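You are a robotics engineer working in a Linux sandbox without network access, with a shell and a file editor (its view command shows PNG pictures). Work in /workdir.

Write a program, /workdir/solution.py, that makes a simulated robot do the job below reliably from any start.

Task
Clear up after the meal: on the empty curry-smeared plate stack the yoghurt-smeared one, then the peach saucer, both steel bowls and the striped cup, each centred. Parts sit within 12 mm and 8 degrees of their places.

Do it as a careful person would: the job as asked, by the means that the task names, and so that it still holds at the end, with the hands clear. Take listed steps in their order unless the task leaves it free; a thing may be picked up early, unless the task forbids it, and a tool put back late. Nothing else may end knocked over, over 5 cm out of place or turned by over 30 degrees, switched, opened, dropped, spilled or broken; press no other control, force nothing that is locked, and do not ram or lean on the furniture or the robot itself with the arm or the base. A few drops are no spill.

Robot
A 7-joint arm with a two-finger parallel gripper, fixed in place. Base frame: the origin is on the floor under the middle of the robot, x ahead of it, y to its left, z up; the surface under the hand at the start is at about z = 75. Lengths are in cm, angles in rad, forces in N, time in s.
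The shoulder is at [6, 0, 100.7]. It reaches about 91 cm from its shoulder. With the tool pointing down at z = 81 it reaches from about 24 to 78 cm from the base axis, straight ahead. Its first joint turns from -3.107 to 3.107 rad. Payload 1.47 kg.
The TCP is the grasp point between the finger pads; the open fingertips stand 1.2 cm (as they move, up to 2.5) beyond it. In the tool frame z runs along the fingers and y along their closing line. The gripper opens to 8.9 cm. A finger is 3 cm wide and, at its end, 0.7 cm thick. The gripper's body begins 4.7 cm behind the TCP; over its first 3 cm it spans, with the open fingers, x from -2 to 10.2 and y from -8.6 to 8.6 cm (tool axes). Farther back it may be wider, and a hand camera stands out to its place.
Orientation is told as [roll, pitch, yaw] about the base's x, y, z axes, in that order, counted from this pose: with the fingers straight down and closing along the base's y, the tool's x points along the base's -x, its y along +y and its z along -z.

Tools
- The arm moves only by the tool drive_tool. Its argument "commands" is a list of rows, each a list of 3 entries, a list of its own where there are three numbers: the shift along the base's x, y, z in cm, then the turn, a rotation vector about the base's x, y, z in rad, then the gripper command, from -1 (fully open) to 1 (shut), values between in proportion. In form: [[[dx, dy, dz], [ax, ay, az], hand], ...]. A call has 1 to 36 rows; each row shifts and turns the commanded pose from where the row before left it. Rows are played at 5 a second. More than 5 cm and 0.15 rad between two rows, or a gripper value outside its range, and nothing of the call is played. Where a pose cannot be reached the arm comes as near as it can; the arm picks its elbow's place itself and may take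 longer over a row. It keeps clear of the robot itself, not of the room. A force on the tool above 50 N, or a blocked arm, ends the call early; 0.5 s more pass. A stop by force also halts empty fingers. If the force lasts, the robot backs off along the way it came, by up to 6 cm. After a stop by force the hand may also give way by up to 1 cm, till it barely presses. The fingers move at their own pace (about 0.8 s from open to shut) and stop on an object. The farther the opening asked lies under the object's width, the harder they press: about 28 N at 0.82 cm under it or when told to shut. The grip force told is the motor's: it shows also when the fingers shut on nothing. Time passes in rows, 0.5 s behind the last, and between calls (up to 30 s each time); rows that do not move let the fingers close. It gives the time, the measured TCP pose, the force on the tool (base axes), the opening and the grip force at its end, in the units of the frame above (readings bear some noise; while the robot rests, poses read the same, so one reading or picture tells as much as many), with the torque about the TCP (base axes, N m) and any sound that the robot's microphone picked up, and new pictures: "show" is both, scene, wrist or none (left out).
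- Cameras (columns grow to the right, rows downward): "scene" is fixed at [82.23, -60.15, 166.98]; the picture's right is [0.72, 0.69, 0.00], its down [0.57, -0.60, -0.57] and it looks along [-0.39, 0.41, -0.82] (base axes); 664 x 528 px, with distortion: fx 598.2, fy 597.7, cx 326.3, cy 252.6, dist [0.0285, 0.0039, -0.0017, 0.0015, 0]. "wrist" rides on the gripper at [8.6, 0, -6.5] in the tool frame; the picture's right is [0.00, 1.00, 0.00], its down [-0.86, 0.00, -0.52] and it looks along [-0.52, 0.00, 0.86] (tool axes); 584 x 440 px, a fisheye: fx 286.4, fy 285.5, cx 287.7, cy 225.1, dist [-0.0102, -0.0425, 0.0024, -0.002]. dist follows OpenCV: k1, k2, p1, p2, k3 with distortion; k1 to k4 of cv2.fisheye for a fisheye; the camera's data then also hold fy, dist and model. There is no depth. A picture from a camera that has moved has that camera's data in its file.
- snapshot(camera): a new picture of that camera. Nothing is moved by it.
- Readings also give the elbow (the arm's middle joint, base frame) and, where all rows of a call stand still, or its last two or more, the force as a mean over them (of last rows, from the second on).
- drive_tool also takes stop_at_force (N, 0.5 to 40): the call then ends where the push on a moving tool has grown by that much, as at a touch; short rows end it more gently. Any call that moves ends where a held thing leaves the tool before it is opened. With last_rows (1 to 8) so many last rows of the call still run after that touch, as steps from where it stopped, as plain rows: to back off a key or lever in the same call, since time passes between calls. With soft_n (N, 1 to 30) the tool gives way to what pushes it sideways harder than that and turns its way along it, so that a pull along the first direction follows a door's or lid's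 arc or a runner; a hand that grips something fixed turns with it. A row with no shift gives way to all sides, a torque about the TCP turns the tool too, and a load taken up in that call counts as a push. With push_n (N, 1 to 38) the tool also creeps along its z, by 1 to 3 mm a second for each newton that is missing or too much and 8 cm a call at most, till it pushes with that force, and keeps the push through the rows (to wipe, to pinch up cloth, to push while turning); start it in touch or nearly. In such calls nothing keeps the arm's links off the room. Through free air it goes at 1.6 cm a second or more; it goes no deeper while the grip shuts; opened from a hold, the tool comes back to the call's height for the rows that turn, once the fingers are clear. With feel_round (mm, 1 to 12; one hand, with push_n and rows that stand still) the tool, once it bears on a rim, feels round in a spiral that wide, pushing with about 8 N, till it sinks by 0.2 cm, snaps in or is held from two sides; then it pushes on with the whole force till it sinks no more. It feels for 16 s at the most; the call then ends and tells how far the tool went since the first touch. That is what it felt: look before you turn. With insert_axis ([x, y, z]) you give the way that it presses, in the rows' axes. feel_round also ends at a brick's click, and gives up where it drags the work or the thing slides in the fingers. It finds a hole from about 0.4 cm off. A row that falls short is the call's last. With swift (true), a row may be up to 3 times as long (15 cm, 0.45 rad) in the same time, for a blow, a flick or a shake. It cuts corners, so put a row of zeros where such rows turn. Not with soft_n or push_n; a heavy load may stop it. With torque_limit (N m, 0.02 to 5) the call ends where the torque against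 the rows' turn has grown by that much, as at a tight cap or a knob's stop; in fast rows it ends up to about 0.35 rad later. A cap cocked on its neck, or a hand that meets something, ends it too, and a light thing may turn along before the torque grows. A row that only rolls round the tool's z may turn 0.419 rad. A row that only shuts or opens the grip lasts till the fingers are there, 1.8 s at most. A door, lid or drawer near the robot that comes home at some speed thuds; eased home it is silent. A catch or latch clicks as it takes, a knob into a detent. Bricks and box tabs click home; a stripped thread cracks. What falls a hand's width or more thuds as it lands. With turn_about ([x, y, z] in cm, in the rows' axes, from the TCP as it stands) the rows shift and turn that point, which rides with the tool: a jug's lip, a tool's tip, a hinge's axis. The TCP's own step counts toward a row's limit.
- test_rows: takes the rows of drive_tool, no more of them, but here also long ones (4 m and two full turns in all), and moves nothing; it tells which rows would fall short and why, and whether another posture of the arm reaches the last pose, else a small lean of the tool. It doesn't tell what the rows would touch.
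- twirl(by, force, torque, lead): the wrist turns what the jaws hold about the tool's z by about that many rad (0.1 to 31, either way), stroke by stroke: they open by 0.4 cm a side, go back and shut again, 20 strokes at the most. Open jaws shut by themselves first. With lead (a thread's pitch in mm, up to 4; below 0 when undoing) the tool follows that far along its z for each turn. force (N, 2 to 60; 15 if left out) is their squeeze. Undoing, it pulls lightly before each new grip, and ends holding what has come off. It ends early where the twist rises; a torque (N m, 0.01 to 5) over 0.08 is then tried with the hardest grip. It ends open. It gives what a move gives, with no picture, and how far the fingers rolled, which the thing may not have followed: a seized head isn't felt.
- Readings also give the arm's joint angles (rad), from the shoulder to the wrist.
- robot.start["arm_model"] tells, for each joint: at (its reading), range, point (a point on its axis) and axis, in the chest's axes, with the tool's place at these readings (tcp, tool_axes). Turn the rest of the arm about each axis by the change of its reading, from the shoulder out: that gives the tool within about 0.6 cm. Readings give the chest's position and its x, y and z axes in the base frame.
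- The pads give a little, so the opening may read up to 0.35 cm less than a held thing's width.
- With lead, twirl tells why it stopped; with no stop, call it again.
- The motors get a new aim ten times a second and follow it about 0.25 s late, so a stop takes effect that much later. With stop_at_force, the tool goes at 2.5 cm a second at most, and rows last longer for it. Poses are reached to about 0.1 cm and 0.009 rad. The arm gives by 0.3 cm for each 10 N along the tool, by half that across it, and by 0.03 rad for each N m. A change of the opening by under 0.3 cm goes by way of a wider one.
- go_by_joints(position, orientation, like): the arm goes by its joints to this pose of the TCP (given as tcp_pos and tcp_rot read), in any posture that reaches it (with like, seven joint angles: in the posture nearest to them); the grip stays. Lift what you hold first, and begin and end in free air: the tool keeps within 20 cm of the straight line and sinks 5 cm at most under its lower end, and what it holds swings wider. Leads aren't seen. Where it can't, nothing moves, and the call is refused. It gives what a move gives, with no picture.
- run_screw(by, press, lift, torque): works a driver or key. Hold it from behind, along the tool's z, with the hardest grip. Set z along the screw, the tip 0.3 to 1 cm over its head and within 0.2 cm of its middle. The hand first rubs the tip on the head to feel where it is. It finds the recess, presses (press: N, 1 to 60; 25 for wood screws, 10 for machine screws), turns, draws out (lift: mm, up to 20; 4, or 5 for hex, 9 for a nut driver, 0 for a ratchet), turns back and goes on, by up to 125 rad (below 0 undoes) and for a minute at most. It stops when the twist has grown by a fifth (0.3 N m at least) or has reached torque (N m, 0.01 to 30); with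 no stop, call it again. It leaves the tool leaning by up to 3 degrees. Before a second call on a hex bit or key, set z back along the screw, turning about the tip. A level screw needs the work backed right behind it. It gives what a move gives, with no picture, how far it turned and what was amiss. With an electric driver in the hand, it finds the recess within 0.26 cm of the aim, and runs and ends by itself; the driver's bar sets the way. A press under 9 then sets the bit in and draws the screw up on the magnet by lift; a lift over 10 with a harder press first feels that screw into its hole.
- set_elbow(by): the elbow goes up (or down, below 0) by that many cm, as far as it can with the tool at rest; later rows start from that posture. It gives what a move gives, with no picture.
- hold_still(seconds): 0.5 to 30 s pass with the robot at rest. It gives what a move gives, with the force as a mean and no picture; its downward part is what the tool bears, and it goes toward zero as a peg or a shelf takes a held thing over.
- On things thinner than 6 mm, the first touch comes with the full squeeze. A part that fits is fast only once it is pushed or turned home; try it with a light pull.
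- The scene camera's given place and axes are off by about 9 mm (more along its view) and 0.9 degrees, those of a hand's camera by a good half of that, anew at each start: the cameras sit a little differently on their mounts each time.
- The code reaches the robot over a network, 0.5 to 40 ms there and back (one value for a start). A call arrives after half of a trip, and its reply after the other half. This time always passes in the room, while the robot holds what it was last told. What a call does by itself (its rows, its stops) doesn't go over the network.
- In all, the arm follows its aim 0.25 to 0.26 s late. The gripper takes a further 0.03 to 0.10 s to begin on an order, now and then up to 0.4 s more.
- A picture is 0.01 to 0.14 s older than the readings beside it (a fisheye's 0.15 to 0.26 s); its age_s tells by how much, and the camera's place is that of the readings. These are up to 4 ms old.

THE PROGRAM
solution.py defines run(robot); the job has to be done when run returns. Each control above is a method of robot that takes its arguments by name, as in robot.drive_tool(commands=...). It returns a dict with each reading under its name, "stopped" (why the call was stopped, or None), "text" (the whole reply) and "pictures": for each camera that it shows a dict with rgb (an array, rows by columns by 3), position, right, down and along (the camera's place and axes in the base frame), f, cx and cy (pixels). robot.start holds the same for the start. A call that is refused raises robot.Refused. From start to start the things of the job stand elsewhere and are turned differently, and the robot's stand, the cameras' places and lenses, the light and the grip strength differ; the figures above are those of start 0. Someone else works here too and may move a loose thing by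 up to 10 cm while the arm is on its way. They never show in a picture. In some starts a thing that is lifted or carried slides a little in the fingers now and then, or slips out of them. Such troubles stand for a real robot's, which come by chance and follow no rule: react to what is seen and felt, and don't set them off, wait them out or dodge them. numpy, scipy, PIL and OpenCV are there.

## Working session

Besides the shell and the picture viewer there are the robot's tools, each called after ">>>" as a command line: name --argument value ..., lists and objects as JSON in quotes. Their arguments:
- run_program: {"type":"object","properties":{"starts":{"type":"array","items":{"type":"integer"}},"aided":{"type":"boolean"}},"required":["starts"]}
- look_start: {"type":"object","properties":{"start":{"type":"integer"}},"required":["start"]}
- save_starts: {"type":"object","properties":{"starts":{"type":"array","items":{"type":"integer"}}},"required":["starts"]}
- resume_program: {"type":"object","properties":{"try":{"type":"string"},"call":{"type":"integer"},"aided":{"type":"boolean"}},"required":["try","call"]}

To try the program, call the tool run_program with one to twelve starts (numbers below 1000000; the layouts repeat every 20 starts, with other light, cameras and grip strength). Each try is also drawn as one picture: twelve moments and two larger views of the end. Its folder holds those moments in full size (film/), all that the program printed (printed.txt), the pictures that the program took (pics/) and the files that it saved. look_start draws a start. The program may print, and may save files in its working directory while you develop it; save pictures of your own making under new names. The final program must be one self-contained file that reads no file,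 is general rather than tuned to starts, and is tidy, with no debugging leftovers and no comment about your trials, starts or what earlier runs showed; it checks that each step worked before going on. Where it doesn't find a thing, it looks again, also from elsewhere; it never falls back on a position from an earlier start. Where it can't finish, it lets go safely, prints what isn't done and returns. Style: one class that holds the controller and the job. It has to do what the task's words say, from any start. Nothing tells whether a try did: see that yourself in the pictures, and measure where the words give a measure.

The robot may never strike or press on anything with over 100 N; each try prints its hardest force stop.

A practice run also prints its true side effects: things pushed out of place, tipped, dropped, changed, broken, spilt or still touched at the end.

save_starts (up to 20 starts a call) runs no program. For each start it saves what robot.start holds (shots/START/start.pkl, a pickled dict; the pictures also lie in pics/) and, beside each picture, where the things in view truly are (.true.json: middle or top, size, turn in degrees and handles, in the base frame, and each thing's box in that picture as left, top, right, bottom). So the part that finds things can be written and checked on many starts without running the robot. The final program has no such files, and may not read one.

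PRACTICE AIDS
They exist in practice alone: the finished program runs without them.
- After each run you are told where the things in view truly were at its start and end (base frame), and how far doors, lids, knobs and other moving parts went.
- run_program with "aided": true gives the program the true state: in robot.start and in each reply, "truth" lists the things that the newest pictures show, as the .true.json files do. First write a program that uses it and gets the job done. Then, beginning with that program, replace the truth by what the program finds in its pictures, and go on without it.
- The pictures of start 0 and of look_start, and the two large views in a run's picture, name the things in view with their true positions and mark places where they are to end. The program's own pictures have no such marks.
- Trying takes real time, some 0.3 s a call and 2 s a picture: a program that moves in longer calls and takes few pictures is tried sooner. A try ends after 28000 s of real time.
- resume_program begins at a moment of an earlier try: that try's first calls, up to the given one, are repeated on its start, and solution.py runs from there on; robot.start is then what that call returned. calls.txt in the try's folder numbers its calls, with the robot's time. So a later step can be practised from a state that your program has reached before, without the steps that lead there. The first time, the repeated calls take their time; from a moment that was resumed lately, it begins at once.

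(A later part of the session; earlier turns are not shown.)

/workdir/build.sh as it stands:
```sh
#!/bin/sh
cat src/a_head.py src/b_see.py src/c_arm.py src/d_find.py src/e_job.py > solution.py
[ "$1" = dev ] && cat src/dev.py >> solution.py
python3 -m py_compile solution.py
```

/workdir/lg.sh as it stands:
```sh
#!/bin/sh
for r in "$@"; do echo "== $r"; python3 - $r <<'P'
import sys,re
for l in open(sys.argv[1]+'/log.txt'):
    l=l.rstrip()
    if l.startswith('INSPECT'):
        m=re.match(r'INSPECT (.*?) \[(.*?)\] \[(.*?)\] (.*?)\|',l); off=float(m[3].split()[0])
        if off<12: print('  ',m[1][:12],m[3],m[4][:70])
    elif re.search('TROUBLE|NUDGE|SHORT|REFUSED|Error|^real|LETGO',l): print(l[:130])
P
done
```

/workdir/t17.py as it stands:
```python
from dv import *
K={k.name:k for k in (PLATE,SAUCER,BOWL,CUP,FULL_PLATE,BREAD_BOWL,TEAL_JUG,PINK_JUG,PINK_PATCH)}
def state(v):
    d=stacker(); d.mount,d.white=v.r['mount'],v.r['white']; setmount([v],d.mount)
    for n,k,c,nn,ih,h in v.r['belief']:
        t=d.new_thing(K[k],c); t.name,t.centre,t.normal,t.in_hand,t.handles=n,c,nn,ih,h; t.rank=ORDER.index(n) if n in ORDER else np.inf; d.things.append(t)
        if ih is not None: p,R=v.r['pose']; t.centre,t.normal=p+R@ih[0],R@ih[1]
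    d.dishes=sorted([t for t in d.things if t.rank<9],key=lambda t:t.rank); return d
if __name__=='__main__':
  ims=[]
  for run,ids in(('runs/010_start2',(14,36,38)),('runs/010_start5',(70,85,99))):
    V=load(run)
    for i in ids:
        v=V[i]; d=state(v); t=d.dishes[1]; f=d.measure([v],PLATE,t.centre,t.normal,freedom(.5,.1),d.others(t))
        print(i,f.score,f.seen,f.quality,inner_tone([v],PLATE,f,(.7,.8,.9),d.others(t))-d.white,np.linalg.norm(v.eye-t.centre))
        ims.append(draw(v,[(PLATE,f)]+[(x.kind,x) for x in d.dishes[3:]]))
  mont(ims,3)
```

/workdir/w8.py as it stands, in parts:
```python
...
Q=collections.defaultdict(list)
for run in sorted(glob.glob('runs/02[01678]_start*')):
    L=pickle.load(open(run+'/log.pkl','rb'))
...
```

>>> run_program --starts '[311,320,321,322,323,336]' --aided true

```text
start 311: the program ran to its end; ended at 377 s after 221 calls; force stops 0; side effects: none; picture: runs/031_start311/film.png
truly, at the start (base frame, cm): curry plate middle [58.6, 2.6, 76.4], turned -95.0 degrees; yoghurt plate middle [45.4, -10.6, 76.4], turned -60.0 degrees; peach saucer middle [79.6, 0.5, 76.1], turned -126.0 degrees; steel bowl middle [14.6, -39.9, 76.5], turned -134.0 degrees; steel bowl middle [49.6, -48.7, 76.5], turned -135.0 degrees; striped cup middle [32.5, -21.8, 78.4], turned -125.0 degrees; paper scrap middle [30.3, -29.9, 75.1], its own corners [[32.8, -27.7, 75.0], [27.4, -28.1, 75.0], [27.7, -32.1, 75.0], [33.2, -31.7, 75.0]], 100% lying open; newspaper sheet middle [31.3, -39.9, 75.1], its own corners [[40.3, -30.6, 75.1], [23.9, -29.2, 75.2], [22.2, -49.1, 75.0], [38.6, -50.5, 75.3]], 100% lying open; jug lid middle [58.8, -33.3, 99.7], turned -43.0 degrees; plastic wrapper middle [20.2, -48.5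, 75.2], its own corners [[22.9, -41.4, 75.5], [13.3, -51.4, 75.2], [17.5, -55.5, 75.0], [27.2, -45.5, 75.2]], 100% lying open; water jug middle [57.1, -31.8, 86.9], turned -43.0 degrees; bread cloth middle [28.5, -57.6, 76.1], its own corners [[34.6, -54.0, 75.2], [27.6, -48.5, 75.6], [25.0, -64.7, 70.5], [37.2, -56.7, 75.8]], 31% lying open; jug lid middle [65.8, -16.6, 97.0], turned -17.0 degrees; water jug middle [63.4, -15.8, 85.9], turned -17.0 degrees
truly, at the end (base frame, cm): curry plate middle [58.6, 2.6, 76.4], turned -95.0 degrees; yoghurt plate middle [58.7, 2.6, 77.1], turned -60.0 degrees; peach saucer middle [58.6, 3.0, 77.3], turned -127.0 degrees; steel bowl middle [58.5, 3.2, 78.9], turned -80.0 degrees; steel bowl middle [58.5, 3.2, 78.2], turned 73.0 degrees; striped cup middle [59.1, 1.5, 81.2], turned -79.0 degrees; jug lid middle [65.8, -16.6, 97.0], turned -17.0 degrees; water jug middle [63.4, -15.8, 85.9], turned -17.0 degrees; holder cap middle [65.1, 15.0, 76.4], turned -94.0 degrees; toothpick holder middle [68.4, 14.9, 76.4], turned -91.0 degrees; jug lid middle [58.8, -33.3, 99.7], turned -43.0 degrees; pizza box inner wall middle [81.7, 14.6, 75.1], turned to -0.0 degrees (shut 90.0, open 0.0); water jug middle [57.1, -31.8, 86.9], turned -43.0 degrees; pizza box wall top middle [83.8, 16.6, 75.1], turned to -0.0 degrees (shut 90.0, open 0.0); chicken scrap middle [88.3, -15.0, 76.5], turned -162.0 degrees; pizza box front wall middle [85.9, 18.8, 75.1], turned to -0.0 degrees (shut 90.0, open 0.0)
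truly, parts that move: pizza box inner wall turns from 90 (shut) to 0 (open) degrees: -0 at the start, -0 to -0 on the way, -0 at the end; pizza box left front ear turns from 90 (shut) to 0 (open) degrees: -0 at the start, -0 to -0 on the way, -0 at the end; pizza box wall top turns from 90 (shut) to 0 (open) degrees: -0 at the start, -0 to -0 on the way, -0 at the end; pizza box front wall turns from 90 (shut) to 0 (open) degrees: -0 at the start, -0 to -0 on the way, -0 at the end; pizza box right front ear turns from 90 (shut) to 0 (open) degrees: -0 at the start, -0 to -0 on the way, -0 at the end; pizza box left side turns from 90 (shut) to 0 (open) degrees: 0 at the start, 0 to 0 on the way, 0 at the end
peach saucer: the peach saucer has been moved
All dishes are stacked on the curry plate.

start 320: the program ran to its end; ended at 354 s after 207 calls; force stops 0; side effects: none; picture: runs/031_start320/film.png
truly, at the start (base frame, cm): curry plate middle [55.1, -0.9, 76.4], turned -95.0 degrees; yoghurt plate middle [41.8, -14.2, 76.4], turned -60.0 degrees; peach saucer middle [75.6, -4.9, 76.1], turned -143.0 degrees; steel bowl middle [9.5, -43.6, 76.5], turned -125.0 degrees; steel bowl middle [48.0, -53.5, 76.5], turned -137.0 degrees; striped cup middle [29.0, -25.3, 78.4], turned -125.0 degrees; jug lid middle [62.2, -20.1, 97.0], turned -17.0 degrees; holder cap middle [61.5, 11.4, 76.4], turned -94.0 degrees; toothpick holder middle [64.9, 11.4, 76.4], turned -91.0 degrees
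truly, at the end (base frame, cm): curry plate middle [55.0, -1.1, 76.4], turned -95.0 degrees; yoghurt plate middle [55.0, -1.1, 76.9], turned -73.0 degrees; peach saucer middle [55.0, -0.8, 77.1], turned -142.0 degrees; steel bowl middle [55.2, -1.3, 78.6], turned -84.0 degrees; steel bowl middle [55.2, -1.3, 78.0], turned 74.0 degrees; striped cup middle [54.9, -2.1, 80.9], turned -95.0 degrees; jug lid middle [62.2, -20.1, 97.0], turned -17.0 degrees; water jug middle [59.8, -19.4, 85.9], turned -17.0 degrees; holder cap middle [61.5, 11.4, 76.4], turned -94.0 degrees; toothpick holder middle [64.9, 11.4, 76.4], turned -91.0 degrees; jug lid middle [55.2, -36.8, 99.7], turned -43.0 degrees; water jug middle [53.6, -35.3, 86.9], turned -43.0 degrees; pizza box inner wall middle [78.2, 11.0, 75.1], turned to -0.0 degrees (shut 90.0, open 0.0); pizza box wall top middle [80.3, 13.1, 75.1], turned to -0.0 degrees (shut 90.0, open 0.0); pizza box left front ear middle [74.1, 23.6, 75.1], turned to -0.0 degrees (shut 90.0, open 0.0); pizza box front wall middle [82.4, 15.2, 75.1], turned to -0.0 degrees (shut 90.0, open 0.0)
truly, parts that move: pizza box inner wall turns from 90 (shut) to 0 (open) degrees: -0 at the start, -0 to -0 on the way, -0 at the end; pizza box wall top turns from 90 (shut) to 0 (open) degrees: -0 at the start, -0 to -0 on the way, -0 at the end; pizza box left front ear turns from 90 (shut) to 0 (open) degrees: -0 at the start, -0 to -0 on the way, -0 at the end; pizza box front wall turns from 90 (shut) to 0 (open) degrees: -0 at the start, -0 to -0 on the way, -0 at the end; pizza box right front ear turns from 90 (shut) to 0 (open) degrees: -0 at the start, -0 to -0 on the way, -0 at the end
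All dishes are stacked on the curry plate.

start 321: the program ran to its end; ended at 378 s after 213 calls; force stops 0; side effects: none; picture: runs/031_start321/film.png
truly, at the start (base frame, cm): curry plate middle [51.5, -4.4, 76.4], turned -95.0 degrees; yoghurt plate middle [38.3, -17.7, 76.4], turned -60.0 degrees; peach saucer middle [70.8, -5.4, 76.1], turned -118.0 degrees; steel bowl middle [7.2, -48.8, 76.5], turned -135.0 degrees; steel bowl middle [41.8, -54.2, 76.5], turned -145.0 degrees; striped cup middle [25.5, -28.9, 78.4], turned -125.0 degrees; holder cap middle [58.0, 7.9, 76.4], turned -94.0 degrees; toothpick holder middle [61.4, 7.8, 76.4], turned -91.0 degrees; jug lid middle [58.7, -23.7, 97.0], turned -17.0 degrees; water jug middle [56.3, -22.9, 85.9], turned -17.0 degrees; pizza box left front ear middle [70.5, 20.1, 75.1], turned to -0.0 degrees (shut 90.0, open 0.0); pizza box inner wall middle [74.7, 7.5, 75.1], turned to -0.0 degrees (shut 90.0, open 0.0); pizza box wall top middle [76.7, 9.6, 75.1], turned to -0.0 degrees (shut 90.0, open 0.0); pizza box front wall middle [78.8, 11.7, 75.1], turned to -0.0 degrees (shut 90.0, open 0.0)
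truly, at the end (base frame, cm): yoghurt plate middle [51.7, -4.7, 77.1], turned -60.0 degrees; peach saucer middle [51.6, -4.4, 77.3], turned -123.0 degrees; steel bowl middle [51.3, -5.2, 79.0], turned -92.0 degrees; steel bowl middle [51.3, -5.1, 78.2], turned 75.0 degrees; striped cup middle [51.6, -6.0, 81.3], turned -93.0 degrees; jug lid middle [58.7, -23.7, 97.0], turned -17.0 degrees; water jug middle [56.3, -22.9, 85.9], turned -17.0 degrees; holder cap middle [58.0, 7.9, 76.4], turned -94.0 degrees; toothpick holder middle [61.4, 7.8, 76.4], turned -91.0 degrees; jug lid middle [51.7, -40.4, 99.7], turned -43.0 degrees; water jug middle [50.1, -38.8, 86.9], turned -43.0 degrees; pizza box inner wall middle [74.7, 7.5, 75.1], turned to -0.0 degrees (shut 90.0, open 0.0); pizza box wall top middle [76.7, 9.6, 75.1], turned to -0.0 degrees (shut 90.0, open 0.0); chicken scrap middle [81.2, -22.0, 76.5], turned -162.0 degrees; pizza box left front ear middle [70.5, 20.1, 75.1], turned to -0.0 degrees (shut 90.0, open 0.0); chicken bone middle [81.7, -23.6, 76.6], turned 173.0 degrees
truly, parts that move: pizza box left front ear turns from 90 (shut) to 0 (open) degrees: -0 at the start, -0 to -0 on the way, -0 at the end; pizza box inner wall turns from 90 (shut) to 0 (open) degrees: -0 at the start, -0 to -0 on the way, -0 at the end; pizza box wall top turns from 90 (shut) to 0 (open) degrees: -0 at the start, -0 to -0 on the way, -0 at the end; pizza box front wall turns from 90 (shut) to 0 (open) degrees: -0 at the start, -0 to -0 on the way, -0 at the end; pizza box right front ear turns from 90 (shut) to 0 (open) degrees: -0 at the start, -0 to -0 on the way, -0 at the end; pizza box left side turns from 90 (shut) to 0 (open) degrees: 0 at the start, 0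 to 0 on the way, 0 at the end
peach saucer: the peach saucer has been moved
All dishes are stacked on the curry plate.

start 322: the program ran to its end; ended at 400 s after 227 calls; force stops 0; side effects: none; picture: runs/031_start322/film.png
truly, at the start (base frame, cm): curry plate middle [29.6, 38.3, 76.4], turned -50.0 degrees; yoghurt plate middle [29.6, 19.5, 76.4], turned -15.0 degrees; peach saucer middle [42.8, 50.8, 76.1], turned -91.0 degrees; steel bowl middle [28.8, -24.9, 76.5], turned -78.0 degrees; steel bowl middle [63.1, -3.8, 76.5], turned -106.0 degrees; striped cup middle [26.6, 2.7, 78.4], turned -85.0 degrees; jug lid middle [48.2, 29.8, 97.0], turned 28.0 degrees; holder cap middle [25.5, 51.6, 76.4], turned -49.0 degrees; water jug middle [46.0, 28.6, 85.9], turned 28.0 degrees; toothpick holder middle [27.9, 53.9, 76.4], turned -46.0 degrees; jug lid middle [55.1, 13.0, 99.7], turned 2.0 degrees
truly, at the end (base frame, cm): curry plate middle [29.8, 38.2, 76.4], turned -50.0 degrees; yoghurt plate middle [29.7, 38.1, 77.1], turned -15.0 degrees; peach saucer middle [29.5, 38.5, 77.2], turned -92.0 degrees; steel bowl middle [29.1, 38.3, 79.0], turned -17.0 degrees; steel bowl middle [29.1, 38.3, 78.2], turned 149.0 degrees; striped cup middle [30.1, 37.2, 81.3], turned -53.0 degrees; jug lid middle [48.2, 29.8, 97.0], turned 28.0 degrees; holder cap middle [25.5, 51.6, 76.4], turned -49.0 degrees; toothpick holder middle [27.9, 53.9, 76.4], turned -46.0 degrees; water jug middle [46.0, 28.6, 85.9], turned 28.0 degrees; pizza box inner wall middle [37.5, 63.1, 75.1], turned to -0.0 degrees (shut 90.0, open 0.0); pizza box wall top middle [37.5, 66.0, 75.1], turned to -0.0 degrees (shut 90.0, open 0.0); pizza box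 left front ear middle [25.7, 69.1, 75.1], turned to -0.0 degrees (shut 90.0, open 0.0); pizza box front wall middle [37.5, 69.0, 75.1], turned to -0.0 degrees (shut 90.0, open 0.0); jug lid middle [55.1, 13.0, 99.7], turned 2.0 degrees; water jug middle [52.9, 12.9, 86.9], turned 2.0 degrees
truly, parts that move: pizza box inner wall turns from 90 (shut) to 0 (open) degrees: -0 at the start, -0 to -0 on the way, -0 at the end; pizza box wall top turns from 90 (shut) to 0 (open) degrees: -0 at the start, -0 to -0 on the way, -0 at the end; pizza box left front ear turns from 90 (shut) to 0 (open) degrees: -0 at the start, -0 to -0 on the way, -0 at the end; pizza box front wall turns from 90 (shut) to 0 (open) degrees: -0 at the start, -0 to -0 on the way, -0 at the end; pizza box right front ear turns from 90 (shut) to 0 (open) degrees: -0 at the start, -0 to -0 on the way, -0 at the end
All dishes are stacked on the curry plate.

start 323: the program ran to its end; ended at 388 s after 219 calls; force stops 0; side effects: none; picture: runs/031_start323/film.png
truly, at the start (base frame, cm): curry plate middle [29.6, 33.3, 76.4], turned -50.0 degrees; yoghurt plate middle [29.6, 14.5, 76.4], turned -15.0 degrees; peach saucer middle [41.8, 45.9, 76.1], turned -81.0 degrees; steel bowl middle [28.3, -28.7, 76.5], turned -86.0 degrees; steel bowl middle [58.4, -8.4, 76.5], turned -84.0 degrees; striped cup middle [28.4, -2.4, 78.4], turned -80.0 degrees; jug lid middle [55.1, 8.0, 99.7], turned 2.0 degrees; jug lid middle [48.2, 24.8, 97.0], turned 28.0 degrees; water jug middle [52.9, 7.9, 86.9], turned 2.0 degrees; water jug middle [46.0, 23.6, 85.9], turned 28.0 degrees; paper scrap middle [32.5, -9.7, 75.1], its own corners [[32.8, -6.4, 75.0], [29.2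, -10.5, 75.0], [32.3, -13.1, 75.0], [35.8, -8.9, 75.0]], 100% lying open; newspaper sheet middle [40.3, -16.1, 75.1], its own corners [[40.1, -3.2, 75.1], [27.6, -13.8, 75.2], [40.5, -29.0, 75.0], [53.0, -18.4, 75.3]], 100% lying open
truly, at the end (base frame, cm): curry plate middle [29.7, 33.2, 76.4], turned -50.0 degrees; yoghurt plate middle [29.7, 33.1, 77.1], turned -13.0 degrees; peach saucer middle [29.4, 33.3, 77.3], turned -80.0 degrees; steel bowl middle [29.4, 33.4, 78.8], turned -45.0 degrees; steel bowl middle [29.4, 33.4, 78.2], turned 112.0 degrees; striped cup middle [29.7, 34.1, 81.1], turned 84.0 degrees; jug lid middle [48.2, 24.8, 97.0], turned 28.0 degrees; holder cap middle [25.5, 46.6, 76.4], turned -49.0 degrees; toothpick holder middle [27.9, 48.9, 76.4], turned -46.0 degrees; water jug middle [46.0, 23.6, 85.9], turned 28.0 degrees; pizza box inner wall middle [37.5, 58.1, 75.1], turned to -0.0 degrees (shut 90.0, open 0.0); pizza box wall top middle [37.5, 61.0, 75.1], turned to -0.0 degrees (shut 90.0, open 0.0); pizza box left front ear middle [25.7, 64.1, 75.1], turned to -0.0 degrees (shut 90.0, open 0.0); pizza box front wall middle [37.5, 64.0, 75.1], turned to -0.0 degrees (shut 90.0, open 0.0); jug lid middle [55.1, 8.0, 99.7], turned 2.0 degrees; water jug middle [52.9, 7.9, 86.9], turned 2.0 degrees
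truly, parts that move: pizza box inner wall turns from 90 (shut) to 0 (open) degrees: -0 at the start, -0 to -0 on the way, -0 at the end; pizza box wall top turns from 90 (shut) to 0 (open) degrees: -0 at the start, -0 to -0 on the way, -0 at the end; pizza box left front ear turns from 90 (shut) to 0 (open) degrees: -0 at the start, -0 to -0 on the way, -0 at the end; pizza box front wall turns from 90 (shut) to 0 (open) degrees: -0 at the start, -0 to -0 on the way, -0 at the end; pizza box right front ear turns from 90 (shut) to 0 (open) degrees: -0 at the start, -0 to -0 on the way, -0 at the end; pizza box left side turns from 90 (shut) to 0 (open) degrees: 0 at the start, 0 to 0 on the way, 0 at the end
All dishes are stacked on the curry plate.

start 336: the program ran to its end; ended at 386 s after 223 calls; force stops 0; side effects: none; picture: runs/031_start336/film.png
truly, at the start (base frame, cm): curry plate middle [43.3, -29.6, 76.4], turned -140.0 degrees; yoghurt plate middle [24.5, -29.6, 76.4], turned -105.0 degrees; peach saucer middle [55.6, -44.4, 76.1], turned 179.0 degrees; steel bowl middle [-17.6, -28.1, 76.5], turned 174.0 degrees; steel bowl middle [0.2, -56.7, 76.5], turned 179.0 degrees; striped cup middle [7.6, -28.4, 78.4], turned -170.0 degrees; holder cap middle [56.6, -25.5, 76.4], turned -139.0 degrees; toothpick holder middle [58.9, -27.9, 76.4], turned -136.0 degrees; jug lid middle [34.7, -48.3, 97.0], turned -62.0 degrees; water jug middle [33.6, -46.0, 85.9], turned -62.0 degrees; pizza box left front ear middle [74.1, -25.7, 75.1], turned to -0.0 degrees (shut 90.0, open 0.0); pizza box inner wall middle [68.1, -37.5, 75.1], turned to -0.0 degrees (shut 90.0, open 0.0); pizza box wall top middle [71.0, -37.5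, 75.1], turned to -0.0 degrees (shut 90.0, open 0.0); pizza box front wall middle [74.0, -37.5, 75.1], turned to -0.0 degrees (shut 90.0, open 0.0)
truly, at the end (base frame, cm): curry plate middle [43.2, -29.7, 76.4], turned -140.0 degrees; yoghurt plate middle [43.3, -29.7, 77.1], turned -106.0 degrees; peach saucer middle [43.4, -29.3, 77.3], turned 180.0 degrees; steel bowl middle [43.1, -29.6, 79.0], turned -141.0 degrees; steel bowl middle [43.1, -29.6, 78.2], turned 73.0 degrees; striped cup middle [43.6, -29.0, 81.3], turned 40.0 degrees; jug lid middle [34.7, -48.3, 97.0], turned -62.0 degrees; water jug middle [33.6, -46.0, 85.9], turned -62.0 degrees; holder cap middle [56.6, -25.5, 76.4], turned -139.0 degrees; toothpick holder middle [58.9, -27.9, 76.4], turned -136.0 degrees; jug lid middle [18.0, -55.1, 99.7], turned -88.0 degrees; water jug middle [17.9, -52.9, 86.9], turned -88.0 degrees; pizza box inner wall middle [68.1, -37.5, 75.1], turned to -0.0 degrees (shut 90.0, open 0.0); pizza box wall top middle [71.0, -37.5, 75.1], turned to -0.0 degrees (shut 90.0, open 0.0); chicken scrap middle [51.8, -63.0, 76.5], turned 153.0 degrees; pizza box left front ear middle [74.1, -25.7, 75.1], turned to -0.0 degrees (shut 90.0, open 0.0)
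truly, parts that move: pizza box left front ear turns from 90 (shut) to 0 (open) degrees: -0 at the start, -0 to -0 on the way, -0 at the end; pizza box inner wall turns from 90 (shut) to 0 (open) degrees: -0 at the start, -0 to -0 on the way, -0 at the end; pizza box wall top turns from 90 (shut) to 0 (open) degrees: -0 at the start, -0 to -0 on the way, -0 at the end; pizza box front wall turns from 90 (shut) to 0 (open) degrees: -0 at the start, -0 to -0 on the way, -0 at the end; pizza box right front ear turns from 90 (shut) to 0 (open) degrees: -0 at the start, -0 to -0 on the way, -0 at the end; pizza box left side turns from 90 (shut) to 0 (open) degrees: 0 at the start, 0 to 0 on the way, 0 at the end
All dishes are stacked on the curry plate.
```

```bash
cd /workdir; sh lg.sh runs/031_start* | grep -v LETGO | cut -c1-100; sed -i "s/glob.glob('runs\/02\[01678\]_start\*')/glob.glob(sys.argv[1])/" w8.py; python3 w8.py 'runs/031_start*' | sed -n 6,9p; grep -h -A1 -B3 "LETGO" runs/031_start320/log.txt | sed -n 7,12p | cut -c1-150
```

```text
== runs/031_start311
   yoghurt plat 0.49 1.71 err [ 0.03 -0.18  0.36] tilt 1.7/2 
TROUBLE peach saucer: the peach saucer has been moved
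   peach saucer 0.21 0.38 err [-0.01 -0.09  0.23] tilt 0.4/1 
   first steel  0.28 1.72 err [0.1  0.   0.16] tilt 1.7/1 
   second steel 0.38 5.9  err [-0.02 -0.17  0.19] tilt 5.9/4 
NUDGE second steel bowl [0.25 0.05]
   second steel 0.42 7.4  err [-0.03 -0.1   0.29] tilt 7.4/1 
NUDGE second steel bowl [0.01 0.27]
   second steel 0.53 5.02 err [ 0.17 -0.01  0.27] tilt 5.0/0 
   striped cup 0.64 0.78 err [-0.04 -0.13 -0.  ] tilt 0.8/0 handle [-78.]/-79.0 
TROUBLE All dishes are stacked on the curry plate.
real 557.6796054840088 MB 350
== runs/031_start320
   yoghurt plat 0.03 0.81 err [-0.07  0.15  0.06] tilt 0.8/0 
   peach saucer 0.24 0.42 err [-0.14  0.01 -0.01] tilt 0.4/0 
   first steel  0.4  0.56 err [-0.1   0.08  0.07] tilt 0.6/0 
   second steel 0.56 9.24 err [-0.17 -0.04 -0.12] tilt 9.2/13 
NUDGE second steel bowl [ 0.13 -0.12]
   second steel 0.71 2.37 err [-0.11  0.11  0.11] tilt 2.4/0 
   striped cup 0.6  0.82 err [-0.14 -0.06 -0.02] tilt 0.8/0 handle [-93.06]/-95.0 
TROUBLE All dishes are stacked on the curry plate.
real 846.7729818820953 MB 340
== runs/031_start321
   yoghurt plat 1.13 6.15 err [-0.02 -0.09  0.06] tilt 6.1/7 
NUDGE yoghurt plate [-0.04 -0.77]
   yoghurt plat 0.23 0.39 err [-0.05 -0.    0.12] tilt 0.4/0 
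TROUBLE peach saucer: the peach saucer has been moved
   peach saucer 0.36 1.28 err [-0.07 -0.15 -0.02] tilt 1.3/1 
   first steel  0.37 0.72 err [-0.11 -0.09 -0.02] tilt 0.7/1 
   second steel 0.65 2.7  err [-0.04 -0.03 -0.  ] tilt 2.7/3 
   striped cup 0.55 2.28 err [ 0.02 -0.19 -0.06] tilt 2.3/1 handle [-93.29]/-93.0 
TROUBLE All dishes are stacked on the curry plate.
real 579.9846696853638 MB 356
== runs/031_start322
   yoghurt plat 0.05 1.16 err [-0.09 -0.09 -0.15] tilt 1.2/2 
NUDGE peach saucer [ 4.76 -2.75]
   peach saucer 0.54 0.77 err [-0.12 -0.11  0.03] tilt 0.8/1 
   first steel  0.58 0.93 err [-0.16 -0.07  0.01] tilt 0.9/1 
   second steel  0.84 13.38 err [-0.15 -0.1   0.08] tilt 13.4/12 
NUDGE second steel bowl [0.02 0.01]
   second steel 1.36 3.35 err [-0.21 -0.27 -0.03] tilt 3.4/0 
NUDGE second steel bowl [-0.86  0.75]
   second steel 0.77 3.01 err [-0.15 -0.23  0.15] tilt 3.0/0 
   striped cup 0.54 0.57 err [-0.15 -0.14  0.02] tilt 0.6/0 handle [-50.98]/-53.0 
TROUBLE All dishes are stacked on the curry plate.
real 586.1310386657715 MB 347
== runs/031_start323
   yoghurt plat 0.17 1.24 err [-0.13  0.06  0.05] tilt 1.2/2 
   peach saucer 0.28 0.48 err [-0.07 -0.11  0.1 ] tilt 0.5/1 
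   first steel  0.45 1.06 err [-0.06 -0.02 -0.08] tilt 1.1/1 
   second steel 0.62 7.95 err [-0.17 -0.22  0.1 ] tilt 8.0/7 
NUDGE second steel bowl [0.16 0.31]
   second steel 0.57 6.5  err [-0.21 -0.2   0.12] tilt 6.5/4 
NUDGE second steel bowl [-0.27  0.13]
   second steel 0.36 2.36 err [-0.09 -0.09  0.03] tilt 2.4/0 
   striped cup 0.41 0.63 err [-0.14  0.22  0.04] tilt 0.6/1 handle [86.82]/84.0 
TROUBLE All dishes are stacked on the curry plate.
real 591.5875332355499 MB 339
== runs/031_start336
   yoghurt plat 0.44 3.68 err [ 0.01 -0.21  0.01] tilt 3.7/2 
   peach saucer 0.57 1.38 err [-0.11 -0.09  0.01] tilt 1.4/1 
   first steel  0.58 1.16 err [-0.12  0.04 -0.  ] tilt 1.2/1 
   second steel 0.76 8.78 err [-0.18  0.03  0.21] tilt 8.8/9 
NUDGE second steel bowl [ 0.22 -0.01]
   second steel 0.51 8.39 err [-0.1   0.05  0.05] tilt 8.4/7 
NUDGE second steel bowl [ 0.04 -0.07]
   second steel 0.43 0.59 err [-0.19  0.1  -0.02] tilt 0.6/2 
   striped cup 0.73 2.15 err [-0.02  0.03 -0.23] tilt 2.1/1 handle [47.96]/40.0 
TROUBLE All dishes are stacked on the curry plate.
real 603.8518691062927 MB 337
peach saucer 6
  mean [ 0.26  0.03  0.34  0.    0.34  0.   -0.08 -0.03 -0.03 -0.04]
  sd   [0.13 0.1  0.09 0.11 0.09 0.11 0.11 0.05 0.16 0.05]
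  max  [0.51 0.2  0.5  0.14 0.5  0.14 0.22 0.1  0.26 0.13]
  find 26 yoghurt plate q0.68 s0.82 seen0.55 d [-0.13  0.01  0.04]
   . drive t 123.0 dt 0.9 [53.1   5.83 84.39] 0.43 [-0.7, 0.0, -1.6] q [ 0.5   0.38 -0.02  2.09 -0.97  1.19  0.85]   
   . drive t 126.9 dt 3.9 [52.98  5.86 79.88] 0.43 [1.4, -1.5, 0.4] q [ 0.5   0.48 -0.03  2.08 -1.    1.13  0.93]  stopped in row 17: the force on the
  LETGO [-0.02 -0.36  0.73]
   . drive t 128.4 dt 1.5 [52.99  5.53 80.59] 1.84 [-0.4, 1.4, -0.6] q [ 0.49  0.46 -0.03  2.09 -1.    1.13  0.91]   
--
```

```bash
cd /workdir && cp bak/src_028/a_head.py src/a_head.py && sh build.sh && diff solution.py bak/solution_028.py; sh build.sh dev
```

```text
1381c1381
<         """How far a dish is off the stack's axis or the dishes that bear it (cm), and its lean (degrees)."""
---
>         """How far a dish is off the stack's axis or the dish under it (cm), and its lean (degrees)."""
1383,1385c1383
<         lower = self.dishes[:dish.rank]
<         bearers = [lower[0], lower[-1]] + [other for other in lower if other.kind is not dish.kind][-1:]
<         aside = max(apart(foot, other.centre) for other in bearers)
---
>         aside = max(apart(foot, self.dishes[rank].centre) for rank in (0, dish.rank - 1))
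1393,1396d1390
<             saucer = self.dishes[2]
<             rim = self.find(saucer, views, freedom(0.5, 0.1)) if dish.kind is BOWL else None
<             if rim:  # setting a bowl down may shift it on the plate
<                 self.relocate(saucer, rim.centre * LEVEL + saucer.centre * UP, saucer.normal)
```

>>> run_program --starts '[324,325,326,327,328,329]' --aided true

```text
start 324: the program ran to its end; ended at 395 s after 222 calls; force stops 0; side effects: none; picture: runs/032_start324/film.png
truly, at the start (base frame, cm): curry plate middle [29.6, 33.3, 76.4], turned -50.0 degrees; yoghurt plate middle [29.6, 14.5, 76.4], turned -15.0 degrees; peach saucer middle [42.7, 45.4, 76.1], turned -99.0 degrees; steel bowl middle [27.2, -27.3, 76.5], turned -93.0 degrees; steel bowl middle [64.3, -8.2, 76.5], turned -93.0 degrees; striped cup middle [28.6, -2.9, 78.4], turned -91.0 degrees; holder cap middle [25.5, 46.6, 76.4], turned -49.0 degrees; toothpick holder middle [27.9, 48.9, 76.4], turned -46.0 degrees; pizza box left front ear middle [25.7, 64.1, 75.1], turned to -0.0 degrees (shut 90.0, open 0.0); jug lid middle [48.2, 24.8, 97.0], turned 28.0 degrees; pizza box inner wall middle [37.5, 58.1, 75.1], turned to -0.0 degrees (shut 90.0, open 0.0); pizza box wall top middle [37.5, 61.0, 75.1], turned to -0.0 degrees (shut 90.0, open 0.0); pizza box front wall middle [37.5, 64.0, 75.1], turned to -0.0 degrees (shut 90.0, open 0.0)
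truly, at the end (base frame, cm): curry plate middle [29.7, 33.1, 76.4], turned -49.0 degrees; yoghurt plate middle [29.7, 33.1, 77.1], turned -16.0 degrees; peach saucer middle [30.0, 33.6, 77.3], turned -101.0 degrees; steel bowl middle [30.0, 33.1, 78.8], turned -42.0 degrees; steel bowl middle [30.0, 33.1, 78.2], turned 160.0 degrees; striped cup middle [30.4, 31.9, 81.1], turned -62.0 degrees; jug lid middle [48.2, 24.8, 97.0], turned 28.0 degrees; holder cap middle [25.5, 46.6, 76.4], turned -49.0 degrees; toothpick holder middle [27.9, 48.9, 76.4], turned -46.0 degrees; water jug middle [46.0, 23.6, 85.9], turned 28.0 degrees; pizza box inner wall middle [37.5, 58.1, 75.1], turned to -0.0 degrees (shut 90.0, open 0.0); pizza box wall top middle [37.5, 61.0, 75.1], turned to -0.0 degrees (shut 90.0, open 0.0); pizza box left front ear middle [25.7, 64.1, 75.1], turned to -0.0 degrees (shut 90.0, open 0.0); pizza box front wall middle [37.5, 64.0, 75.1], turned to -0.0 degrees (shut 90.0, open 0.0); jug lid middle [55.1, 8.0, 99.7], turned 2.0 degrees; water jug middle [52.9, 7.9, 86.9], turned 2.0 degrees
truly, parts that move: pizza box left front ear turns from 90 (shut) to 0 (open) degrees: -0 at the start, -0 to -0 on the way, -0 at the end; pizza box inner wall turns from 90 (shut) to 0 (open) degrees: -0 at the start, -0 to -0 on the way, -0 at the end; pizza box wall top turns from 90 (shut) to 0 (open) degrees: -0 at the start, -0 to -0 on the way, -0 at the end; pizza box front wall turns from 90 (shut) to 0 (open) degrees: -0 at the start, -0 to -0 on the way, -0 at the end; pizza box right front ear turns from 90 (shut) to 0 (open) degrees: -0 at the start, -0 to -0 on the way, -0 at the end; pizza box left side turns from 90 (shut) to 0 (open) degrees: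 0 at the start, 0 to 0 on the way, 0 at the end
All dishes are stacked on the curry plate.

start 325: the program ran to its end; ended at 323 s after 181 calls; force stops 0; side effects: none; picture: runs/032_start325/film.png
truly, at the start (base frame, cm): curry plate middle [65.7, 2.6, 76.4], turned -95.0 degrees; yoghurt plate middle [52.4, -10.6, 76.4], turned -60.0 degrees; peach saucer middle [86.4, 0.4, 76.1], turned -139.0 degrees; steel bowl middle [21.7, -37.8, 76.5], turned -135.0 degrees; steel bowl middle [57.9, -48.3, 76.5], turned -132.0 degrees; striped cup middle [39.6, -21.8, 78.4], turned -125.0 degrees; paper scrap middle [37.3, -29.9, 75.1], its own corners [[39.9, -27.7, 75.0], [34.4, -28.1, 75.0], [34.8, -32.1, 75.0], [40.2, -31.7, 75.0]], 100% lying open; plastic wrapper middle [27.3, -48.5, 75.2], its own corners [[30.0, -41.4, 75.5], [20.3, -51.4, 75.2], [24.6, -55.5, 75.0], [34.3, -45.5, 75.2]], 100% lying open; newspaper sheet middle [38.3, -39.9, 75.1], its own corners [[47.4, -30.6, 75.1], [31.0, -29.2, 75.2], [29.3, -49.1, 75.0], [45.7, -50.5, 75.3]], 100% lying open; bread cloth middle [35.6, -57.6, 76.1], its own corners [[41.7, -54.0, 75.2], [34.6, -48.5, 75.6], [32.1, -64.7, 70.5], [44.2, -56.8, 75.8]], 31% lying open; jug lid middle [65.8, -33.3, 99.7], turned -43.0 degrees
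truly, at the end (base frame, cm): curry plate middle [65.8, 2.4, 76.4], turned -95.0 degrees; yoghurt plate middle [65.8, 2.4, 77.1], turned -59.0 degrees; peach saucer middle [65.5, 2.6, 77.3], turned -155.0 degrees; steel bowl middle [65.4, 2.0, 79.0], turned -104.0 degrees; steel bowl middle [65.4, 2.0, 78.2], turned 106.0 degrees; striped cup middle [65.5, 1.0, 81.3], turned -94.0 degrees; jug lid middle [72.8, -16.6, 97.0], turned -17.0 degrees; water jug middle [70.4, -15.9, 85.9], turned -17.0 degrees; holder cap middle [72.1, 14.9, 76.4], turned -94.0 degrees; toothpick holder middle [75.5, 14.9, 76.4], turned -91.0 degrees; jug lid middle [65.8, -33.3, 99.7], turned -43.0 degrees; pizza box inner wall middle [88.8, 14.5, 75.1], turned to -0.0 degrees (shut 90.0, open 0.0); water jug middle [64.2, -31.8, 86.9], turned -43.0 degrees; pizza box wall top middle [90.9, 16.6, 75.1], turned to -0.0 degrees (shut 90.0, open 0.0); pizza box front wall middle [93.0, 18.7, 75.1], turned to -0.0 degrees (shut 90.0, open 0.0); chicken scrap middle [95.3, -15.0, 76.5], turned -162.0 degrees
truly, parts that move: pizza box inner wall turns from 90 (shut) to 0 (open) degrees: -0 at the start, -0 to -0 on the way, -0 at the end; pizza box left front ear turns from 90 (shut) to 0 (open) degrees: -0 at the start, -0 to -0 on the way, -0 at the end; pizza box wall top turns from 90 (shut) to 0 (open) degrees: -0 at the start, -0 to -0 on the way, -0 at the end; pizza box front wall turns from 90 (shut) to 0 (open) degrees: -0 at the start, -0 to -0 on the way, -0 at the end; pizza box right front ear turns from 90 (shut) to 0 (open) degrees: -0 at the start, -0 to -0 on the way, -0 at the end
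All dishes are stacked on the curry plate.

start 326: the program ran to its end; ended at 347 s after 190 calls; force stops 0; side effects: none; picture: runs/032_start326/film.png
truly, at the start (base frame, cm): curry plate middle [51.5, -4.5, 76.4], turned -95.0 degrees; yoghurt plate middle [38.3, -17.7, 76.4], turned -60.0 degrees; peach saucer middle [70.2, -6.7, 76.1], turned -128.0 degrees; steel bowl middle [8.6, -45.8, 76.5], turned -137.0 degrees; steel bowl middle [47.2, -60.2, 76.5], turned 29.0 degrees; striped cup middle [25.5, -28.9, 78.4], turned -125.0 degrees; jug lid middle [58.7, -23.7, 97.0], turned -17.0 degrees; jug lid middle [51.7, -40.4, 99.7], turned -43.0 degrees; water jug middle [56.3, -22.9, 85.9], turned -17.0 degrees; water jug middle [50.1, -38.9, 86.9], turned -43.0 degrees; paper scrap middle [23.2, -37.0, 75.1], its own corners [[25.8, -34.8, 75.0], [20.3, -35.2, 75.0], [20.6, -39.2, 75.0], [26.1, -38.7, 75.0]], 100% lying open; newspaper sheet middle [24.2, -46.9, 75.1], its own corners [[33.2, -37.7, 75.1], [16.8, -36.3, 75.2], [15.1, -56.2, 75.0], [31.5, -57.6, 75.3]], 100% lying open; potato piece middle [72.8, -44.1, 77.7], turned -173.0 degrees; food tub middle [74.5, -45.5, 78.8], turned -97.0 degrees; chicken piece middle [73.5, -47.6, 77.6], turned -73.0 degrees; chicken piece middle [76.3, -45.0, 77.7], turned -95.0 degrees
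truly, at the end (base frame, cm): curry plate middle [51.5, -4.5, 76.4], turned -95.0 degrees; yoghurt plate middle [51.5, -4.5, 76.9], turned -73.0 degrees; peach saucer middle [51.8, -4.2, 77.1], turned -126.0 degrees; steel bowl middle [51.8, -4.6, 78.8], turned -94.0 degrees; steel bowl middle [51.7, -4.6, 78.0], turned -139.0 degrees; striped cup middle [51.5, -6.0, 81.0], turned -95.0 degrees; jug lid middle [58.7, -23.7, 97.0], turned -17.0 degrees; water jug middle [56.3, -22.9, 85.9], turned -17.0 degrees; holder cap middle [58.0, 7.9, 76.4], turned -94.0 degrees; toothpick holder middle [61.4, 7.8, 76.4], turned -91.0 degrees; jug lid middle [51.7, -40.4, 99.7], turned -43.0 degrees; water jug middle [50.1, -38.9, 86.9], turned -43.0 degrees; pizza box inner wall middle [74.7, 7.5, 75.1], turned to -0.0 degrees (shut 90.0, open 0.0); pizza box wall top middle [76.7, 9.6, 75.1], turned to -0.0 degrees (shut 90.0, open 0.0); chicken scrap middle [81.2, -22.1, 76.5], turned -162.0 degrees; pizza box front wall middle [78.8, 11.7, 75.1], turned to -0.0 degrees (shut 90.0, open 0.0)
truly, parts that move: pizza box left front ear turns from 90 (shut) to 0 (open) degrees: -0 at the start, -0 to -0 on the way, -0 at the end; pizza box inner wall turns from 90 (shut) to 0 (open) degrees: -0 at the start, -0 to -0 on the way, -0 at the end; pizza box wall top turns from 90 (shut) to 0 (open) degrees: -0 at the start, -0 to -0 on the way, -0 at the end; pizza box front wall turns from 90 (shut) to 0 (open) degrees: -0 at the start, -0 to -0 on the way, -0 at the end; pizza box right front ear turns from 90 (shut) to 0 (open) degrees: -0 at the start, -0 to -0 on the way, -0 at the end; pizza box left side turns from 90 (shut) to 0 (open) degrees: 0 at the start, 0 to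 0 on the way, 0 at the end
All dishes are stacked on the curry plate.

start 327: the program ran to its end; ended at 386 s after 217 calls; force stops 0; side effects: none; picture: runs/032_start327/film.png
truly, at the start (base frame, cm): curry plate middle [29.6, 38.3, 76.4], turned -50.0 degrees; yoghurt plate middle [29.6, 19.5, 76.4], turned -15.0 degrees; peach saucer middle [44.0, 50.6, 76.1], turned -93.0 degrees; steel bowl middle [29.1, -24.4, 76.5], turned -97.0 degrees; steel bowl middle [54.6, -2.8, 76.5], turned -88.0 degrees; striped cup middle [28.4, 2.5, 78.4], turned -84.0 degrees; jug lid middle [55.1, 13.0, 99.7], turned 2.0 degrees; jug lid middle [48.2, 29.8, 97.0], turned 28.0 degrees; water jug middle [52.9, 12.9, 86.9], turned 2.0 degrees; water jug middle [46.0, 28.6, 85.9], turned 28.0 degrees; paper scrap middle [32.5, -4.7, 75.1], its own corners [[32.8, -1.4, 75.0], [29.2, -5.5, 75.0], [32.3, -8.1, 75.0], [35.8, -3.9, 75.0]], 100% lying open; newspaper sheet middle [40.3, -11.1, 75.1], its own corners [[40.1, 1.8, 75.1], [27.6, -8.8, 75.2], [40.5, -24.0, 75.0], [53.0, -13.4, 75.3]], 100% lying open
truly, at the end (base frame, cm): curry plate middle [29.8, 38.1, 76.4], turned -50.0 degrees; yoghurt plate middle [29.8, 38.0, 77.1], turned -12.0 degrees; peach saucer middle [29.7, 38.6, 77.2], turned -104.0 degrees; steel bowl middle [29.8, 38.1, 78.9], turned -44.0 degrees; steel bowl middle [29.8, 38.1, 78.2], turned 177.0 degrees; striped cup middle [30.7, 37.3, 81.2], turned -37.0 degrees; jug lid middle [48.2, 29.8, 97.0], turned 28.0 degrees; water jug middle [46.0, 28.6, 85.9], turned 28.0 degrees; holder cap middle [25.5, 51.6, 76.4], turned -49.0 degrees; toothpick holder middle [27.9, 53.9, 76.4], turned -46.0 degrees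; jug lid middle [55.1, 13.0, 99.7], turned 2.0 degrees; water jug middle [52.9, 12.9, 86.9], turned 2.0 degrees; pizza box inner wall middle [37.5, 63.1, 75.1], turned to -0.0 degrees (shut 90.0, open 0.0); pizza box wall top middle [37.5, 66.0, 75.1], turned to -0.0 degrees (shut 90.0, open 0.0); chicken scrap middle [63.0, 46.8, 76.5], turned -117.0 degrees; pizza box left front ear middle [25.7, 69.1, 75.1], turned to -0.0 degrees (shut 90.0, open 0.0)
truly, parts that move: pizza box inner wall turns from 90 (shut) to 0 (open) degrees: -0 at the start, -0 to -0 on the way, -0 at the end; pizza box wall top turns from 90 (shut) to 0 (open) degrees: -0 at the start, -0 to -0 on the way, -0 at the end; pizza box left front ear turns from 90 (shut) to 0 (open) degrees: -0 at the start, -0 to -0 on the way, -0 at the end; pizza box front wall turns from 90 (shut) to 0 (open) degrees: -0 at the start, -0 to -0 on the way, -0 at the end; pizza box right front ear turns from 90 (shut) to 0 (open) degrees: -0 at the start, -0 to -0 on the way, -0 at the end; pizza box left side turns from 90 (shut) to 0 (open) degrees: 0 at the start, 0 to 0 on the way, 0 at the end
All dishes are stacked on the curry plate.

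start 328: the program ran to its end; ended at 421 s after 238 calls; force stops 0; side effects: none; picture: runs/032_start328/film.png
truly, at the start (base frame, cm): curry plate middle [29.6, 33.3, 76.4], turned -50.0 degrees; yoghurt plate middle [29.6, 14.5, 76.4], turned -15.0 degrees; peach saucer middle [45.0, 46.4, 76.1], turned -79.0 degrees; steel bowl middle [28.9, -30.7, 76.5], turned -107.0 degrees; steel bowl middle [66.6, -8.3, 76.5], turned -103.0 degrees; striped cup middle [28.4, -2.4, 78.4], turned -80.0 degrees; jug lid middle [48.2, 24.8, 97.0], turned 28.0 degrees; jug lid middle [55.1, 8.0, 99.7], turned 2.0 degrees; water jug middle [46.0, 23.6, 85.9], turned 28.0 degrees; water jug middle [52.9, 7.9, 86.9], turned 2.0 degrees; potato piece middle [72.7, 20.3, 77.7], turned -128.0 degrees; chicken scrap middle [63.0, 41.8, 76.5], turned -117.0 degrees; holder cap middle [25.5, 46.6, 76.4], turned -49.0 degrees; chicken bone middle [64.5, 41.1, 76.6], turned -142.0 degrees; toothpick holder middle [27.9, 48.9, 76.4], turned -46.0 degrees; food tub middle [74.9, 20.5, 78.8], turned -52.0 degrees
truly, at the end (base frame, cm): curry plate middle [29.7, 33.2, 76.4], turned -50.0 degrees; yoghurt plate middle [29.7, 33.2, 77.1], turned -15.0 degrees; peach saucer middle [29.5, 33.6, 77.2], turned -80.0 degrees; steel bowl middle [29.5, 33.1, 78.8], turned -56.0 degrees; steel bowl middle [29.5, 33.1, 78.2], turned 124.0 degrees; striped cup middle [29.5, 34.5, 81.1], turned 100.0 degrees; jug lid middle [48.2, 24.8, 97.0], turned 28.0 degrees; water jug middle [46.0, 23.6, 85.9], turned 28.0 degrees; holder cap middle [25.5, 46.6, 76.4], turned -49.0 degrees; toothpick holder middle [27.9, 48.9, 76.4], turned -46.0 degrees; jug lid middle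 [55.1, 8.0, 99.7], turned 2.0 degrees; water jug middle [52.9, 7.9, 86.9], turned 2.0 degrees; pizza box inner wall middle [37.5, 58.1, 75.1], turned to -0.0 degrees (shut 90.0, open 0.0); pizza box wall top middle [37.5, 61.0, 75.1], turned to -0.0 degrees (shut 90.0, open 0.0); chicken scrap middle [63.0, 41.8, 76.5], turned -117.0 degrees; pizza box left front ear middle [25.7, 64.1, 75.1], turned to -0.0 degrees (shut 90.0, open 0.0)
truly, parts that move: pizza box inner wall turns from 90 (shut) to 0 (open) degrees: -0 at the start, -0 to -0 on the way, -0 at the end; pizza box wall top turns from 90 (shut) to 0 (open) degrees: -0 at the start, -0 to -0 on the way, -0 at the end; pizza box left front ear turns from 90 (shut) to 0 (open) degrees: -0 at the start, -0 to -0 on the way, -0 at the end; pizza box front wall turns from 90 (shut) to 0 (open) degrees: -0 at the start, -0 to -0 on the way, -0 at the end; pizza box right front ear turns from 90 (shut) to 0 (open) degrees: -0 at the start, -0 to -0 on the way, -0 at the end; pizza box right side turns from 90 (shut) to 0 (open) degrees: 0 at the start, 0 to 0 on the way, 0 at the end
All dishes are stacked on the curry plate.

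start 329: the program ran to its end; ended at 346 s after 194 calls; force stops 0; side effects: none; picture: runs/032_start329/film.png
truly, at the start (base frame, cm): curry plate middle [29.6, 38.3, 76.4], turned -50.0 degrees; yoghurt plate middle [29.6, 19.5, 76.4], turned -15.0 degrees; peach saucer middle [46.9, 51.1, 76.1], turned -90.0 degrees; steel bowl middle [27.5, -22.8, 76.5], turned -80.0 degrees; steel bowl middle [61.4, -2.7, 76.5], turned -92.0 degrees; striped cup middle [28.4, 2.6, 78.4], turned -80.0 degrees; jug lid middle [48.2, 29.8, 97.0], turned 28.0 degrees; water jug middle [46.0, 28.6, 85.9], turned 28.0 degrees; jug lid middle [55.1, 13.0, 99.7], turned 2.0 degrees; water jug middle [52.9, 12.9, 86.9], turned 2.0 degrees; chicken scrap middle [63.0, 46.8, 76.5], turned -117.0 degrees; chicken scrap middle [65.1, 44.1, 76.7], turned -70.0 degrees; chicken bone middle [64.5, 46.1, 76.6], turned -142.0 degrees; chicken scrap middle [67.2, 45.5, 76.5], turned -105.0 degrees; bread plate middle [67.5, 44.5, 76.4], turned -80.0 degrees; flatbread piece middle [66.5, 45.8, 75.8]
truly, at the end (base frame, cm): curry plate middle [29.7, 38.2, 76.4], turned -50.0 degrees; yoghurt plate middle [29.7, 38.2, 77.1], turned -14.0 degrees; peach saucer middle [29.5, 38.3, 77.3], turned -103.0 degrees; steel bowl middle [30.1, 38.1, 78.8], turned -37.0 degrees; steel bowl middle [30.1, 38.1, 78.2], turned 166.0 degrees; striped cup middle [30.0, 39.2, 81.1], turned 85.0 degrees; jug lid middle [48.2, 29.8, 97.0], turned 28.0 degrees; water jug middle [46.0, 28.6, 85.9], turned 28.0 degrees; holder cap middle [25.5, 51.6, 76.4], turned -49.0 degrees; toothpick holder middle [27.9, 53.9, 76.4], turned -46.0 degrees; jug lid middle [55.1, 13.0,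 99.7], turned 2.0 degrees; water jug middle [52.9, 12.9, 86.9], turned 2.0 degrees; pizza box inner wall middle [37.5, 63.1, 75.1], turned to -0.0 degrees (shut 90.0, open 0.0); pizza box wall top middle [37.5, 66.0, 75.1], turned to -0.0 degrees (shut 90.0, open 0.0); chicken scrap middle [63.0, 46.8, 76.5], turned -117.0 degrees; pizza box left front ear middle [25.7, 69.1, 75.1], turned to -0.0 degrees (shut 90.0, open 0.0)
truly, parts that move: pizza box inner wall turns from 90 (shut) to 0 (open) degrees: -0 at the start, -0 to -0 on the way, -0 at the end; pizza box wall top turns from 90 (shut) to 0 (open) degrees: -0 at the start, -0 to -0 on the way, -0 at the end; pizza box left front ear turns from 90 (shut) to 0 (open) degrees: -0 at the start, -0 to -0 on the way, -0 at the end; pizza box front wall turns from 90 (shut) to 0 (open) degrees: -0 at the start, -0 to -0 on the way, -0 at the end; pizza box right front ear turns from 90 (shut) to 0 (open) degrees: -0 at the start, -0 to -0 on the way, -0 at the end; pizza box left side turns from 90 (shut) to 0 (open) degrees: 0 at the start, 0 to 0 on the way, 0 at the end
All dishes are stacked on the curry plate.
```

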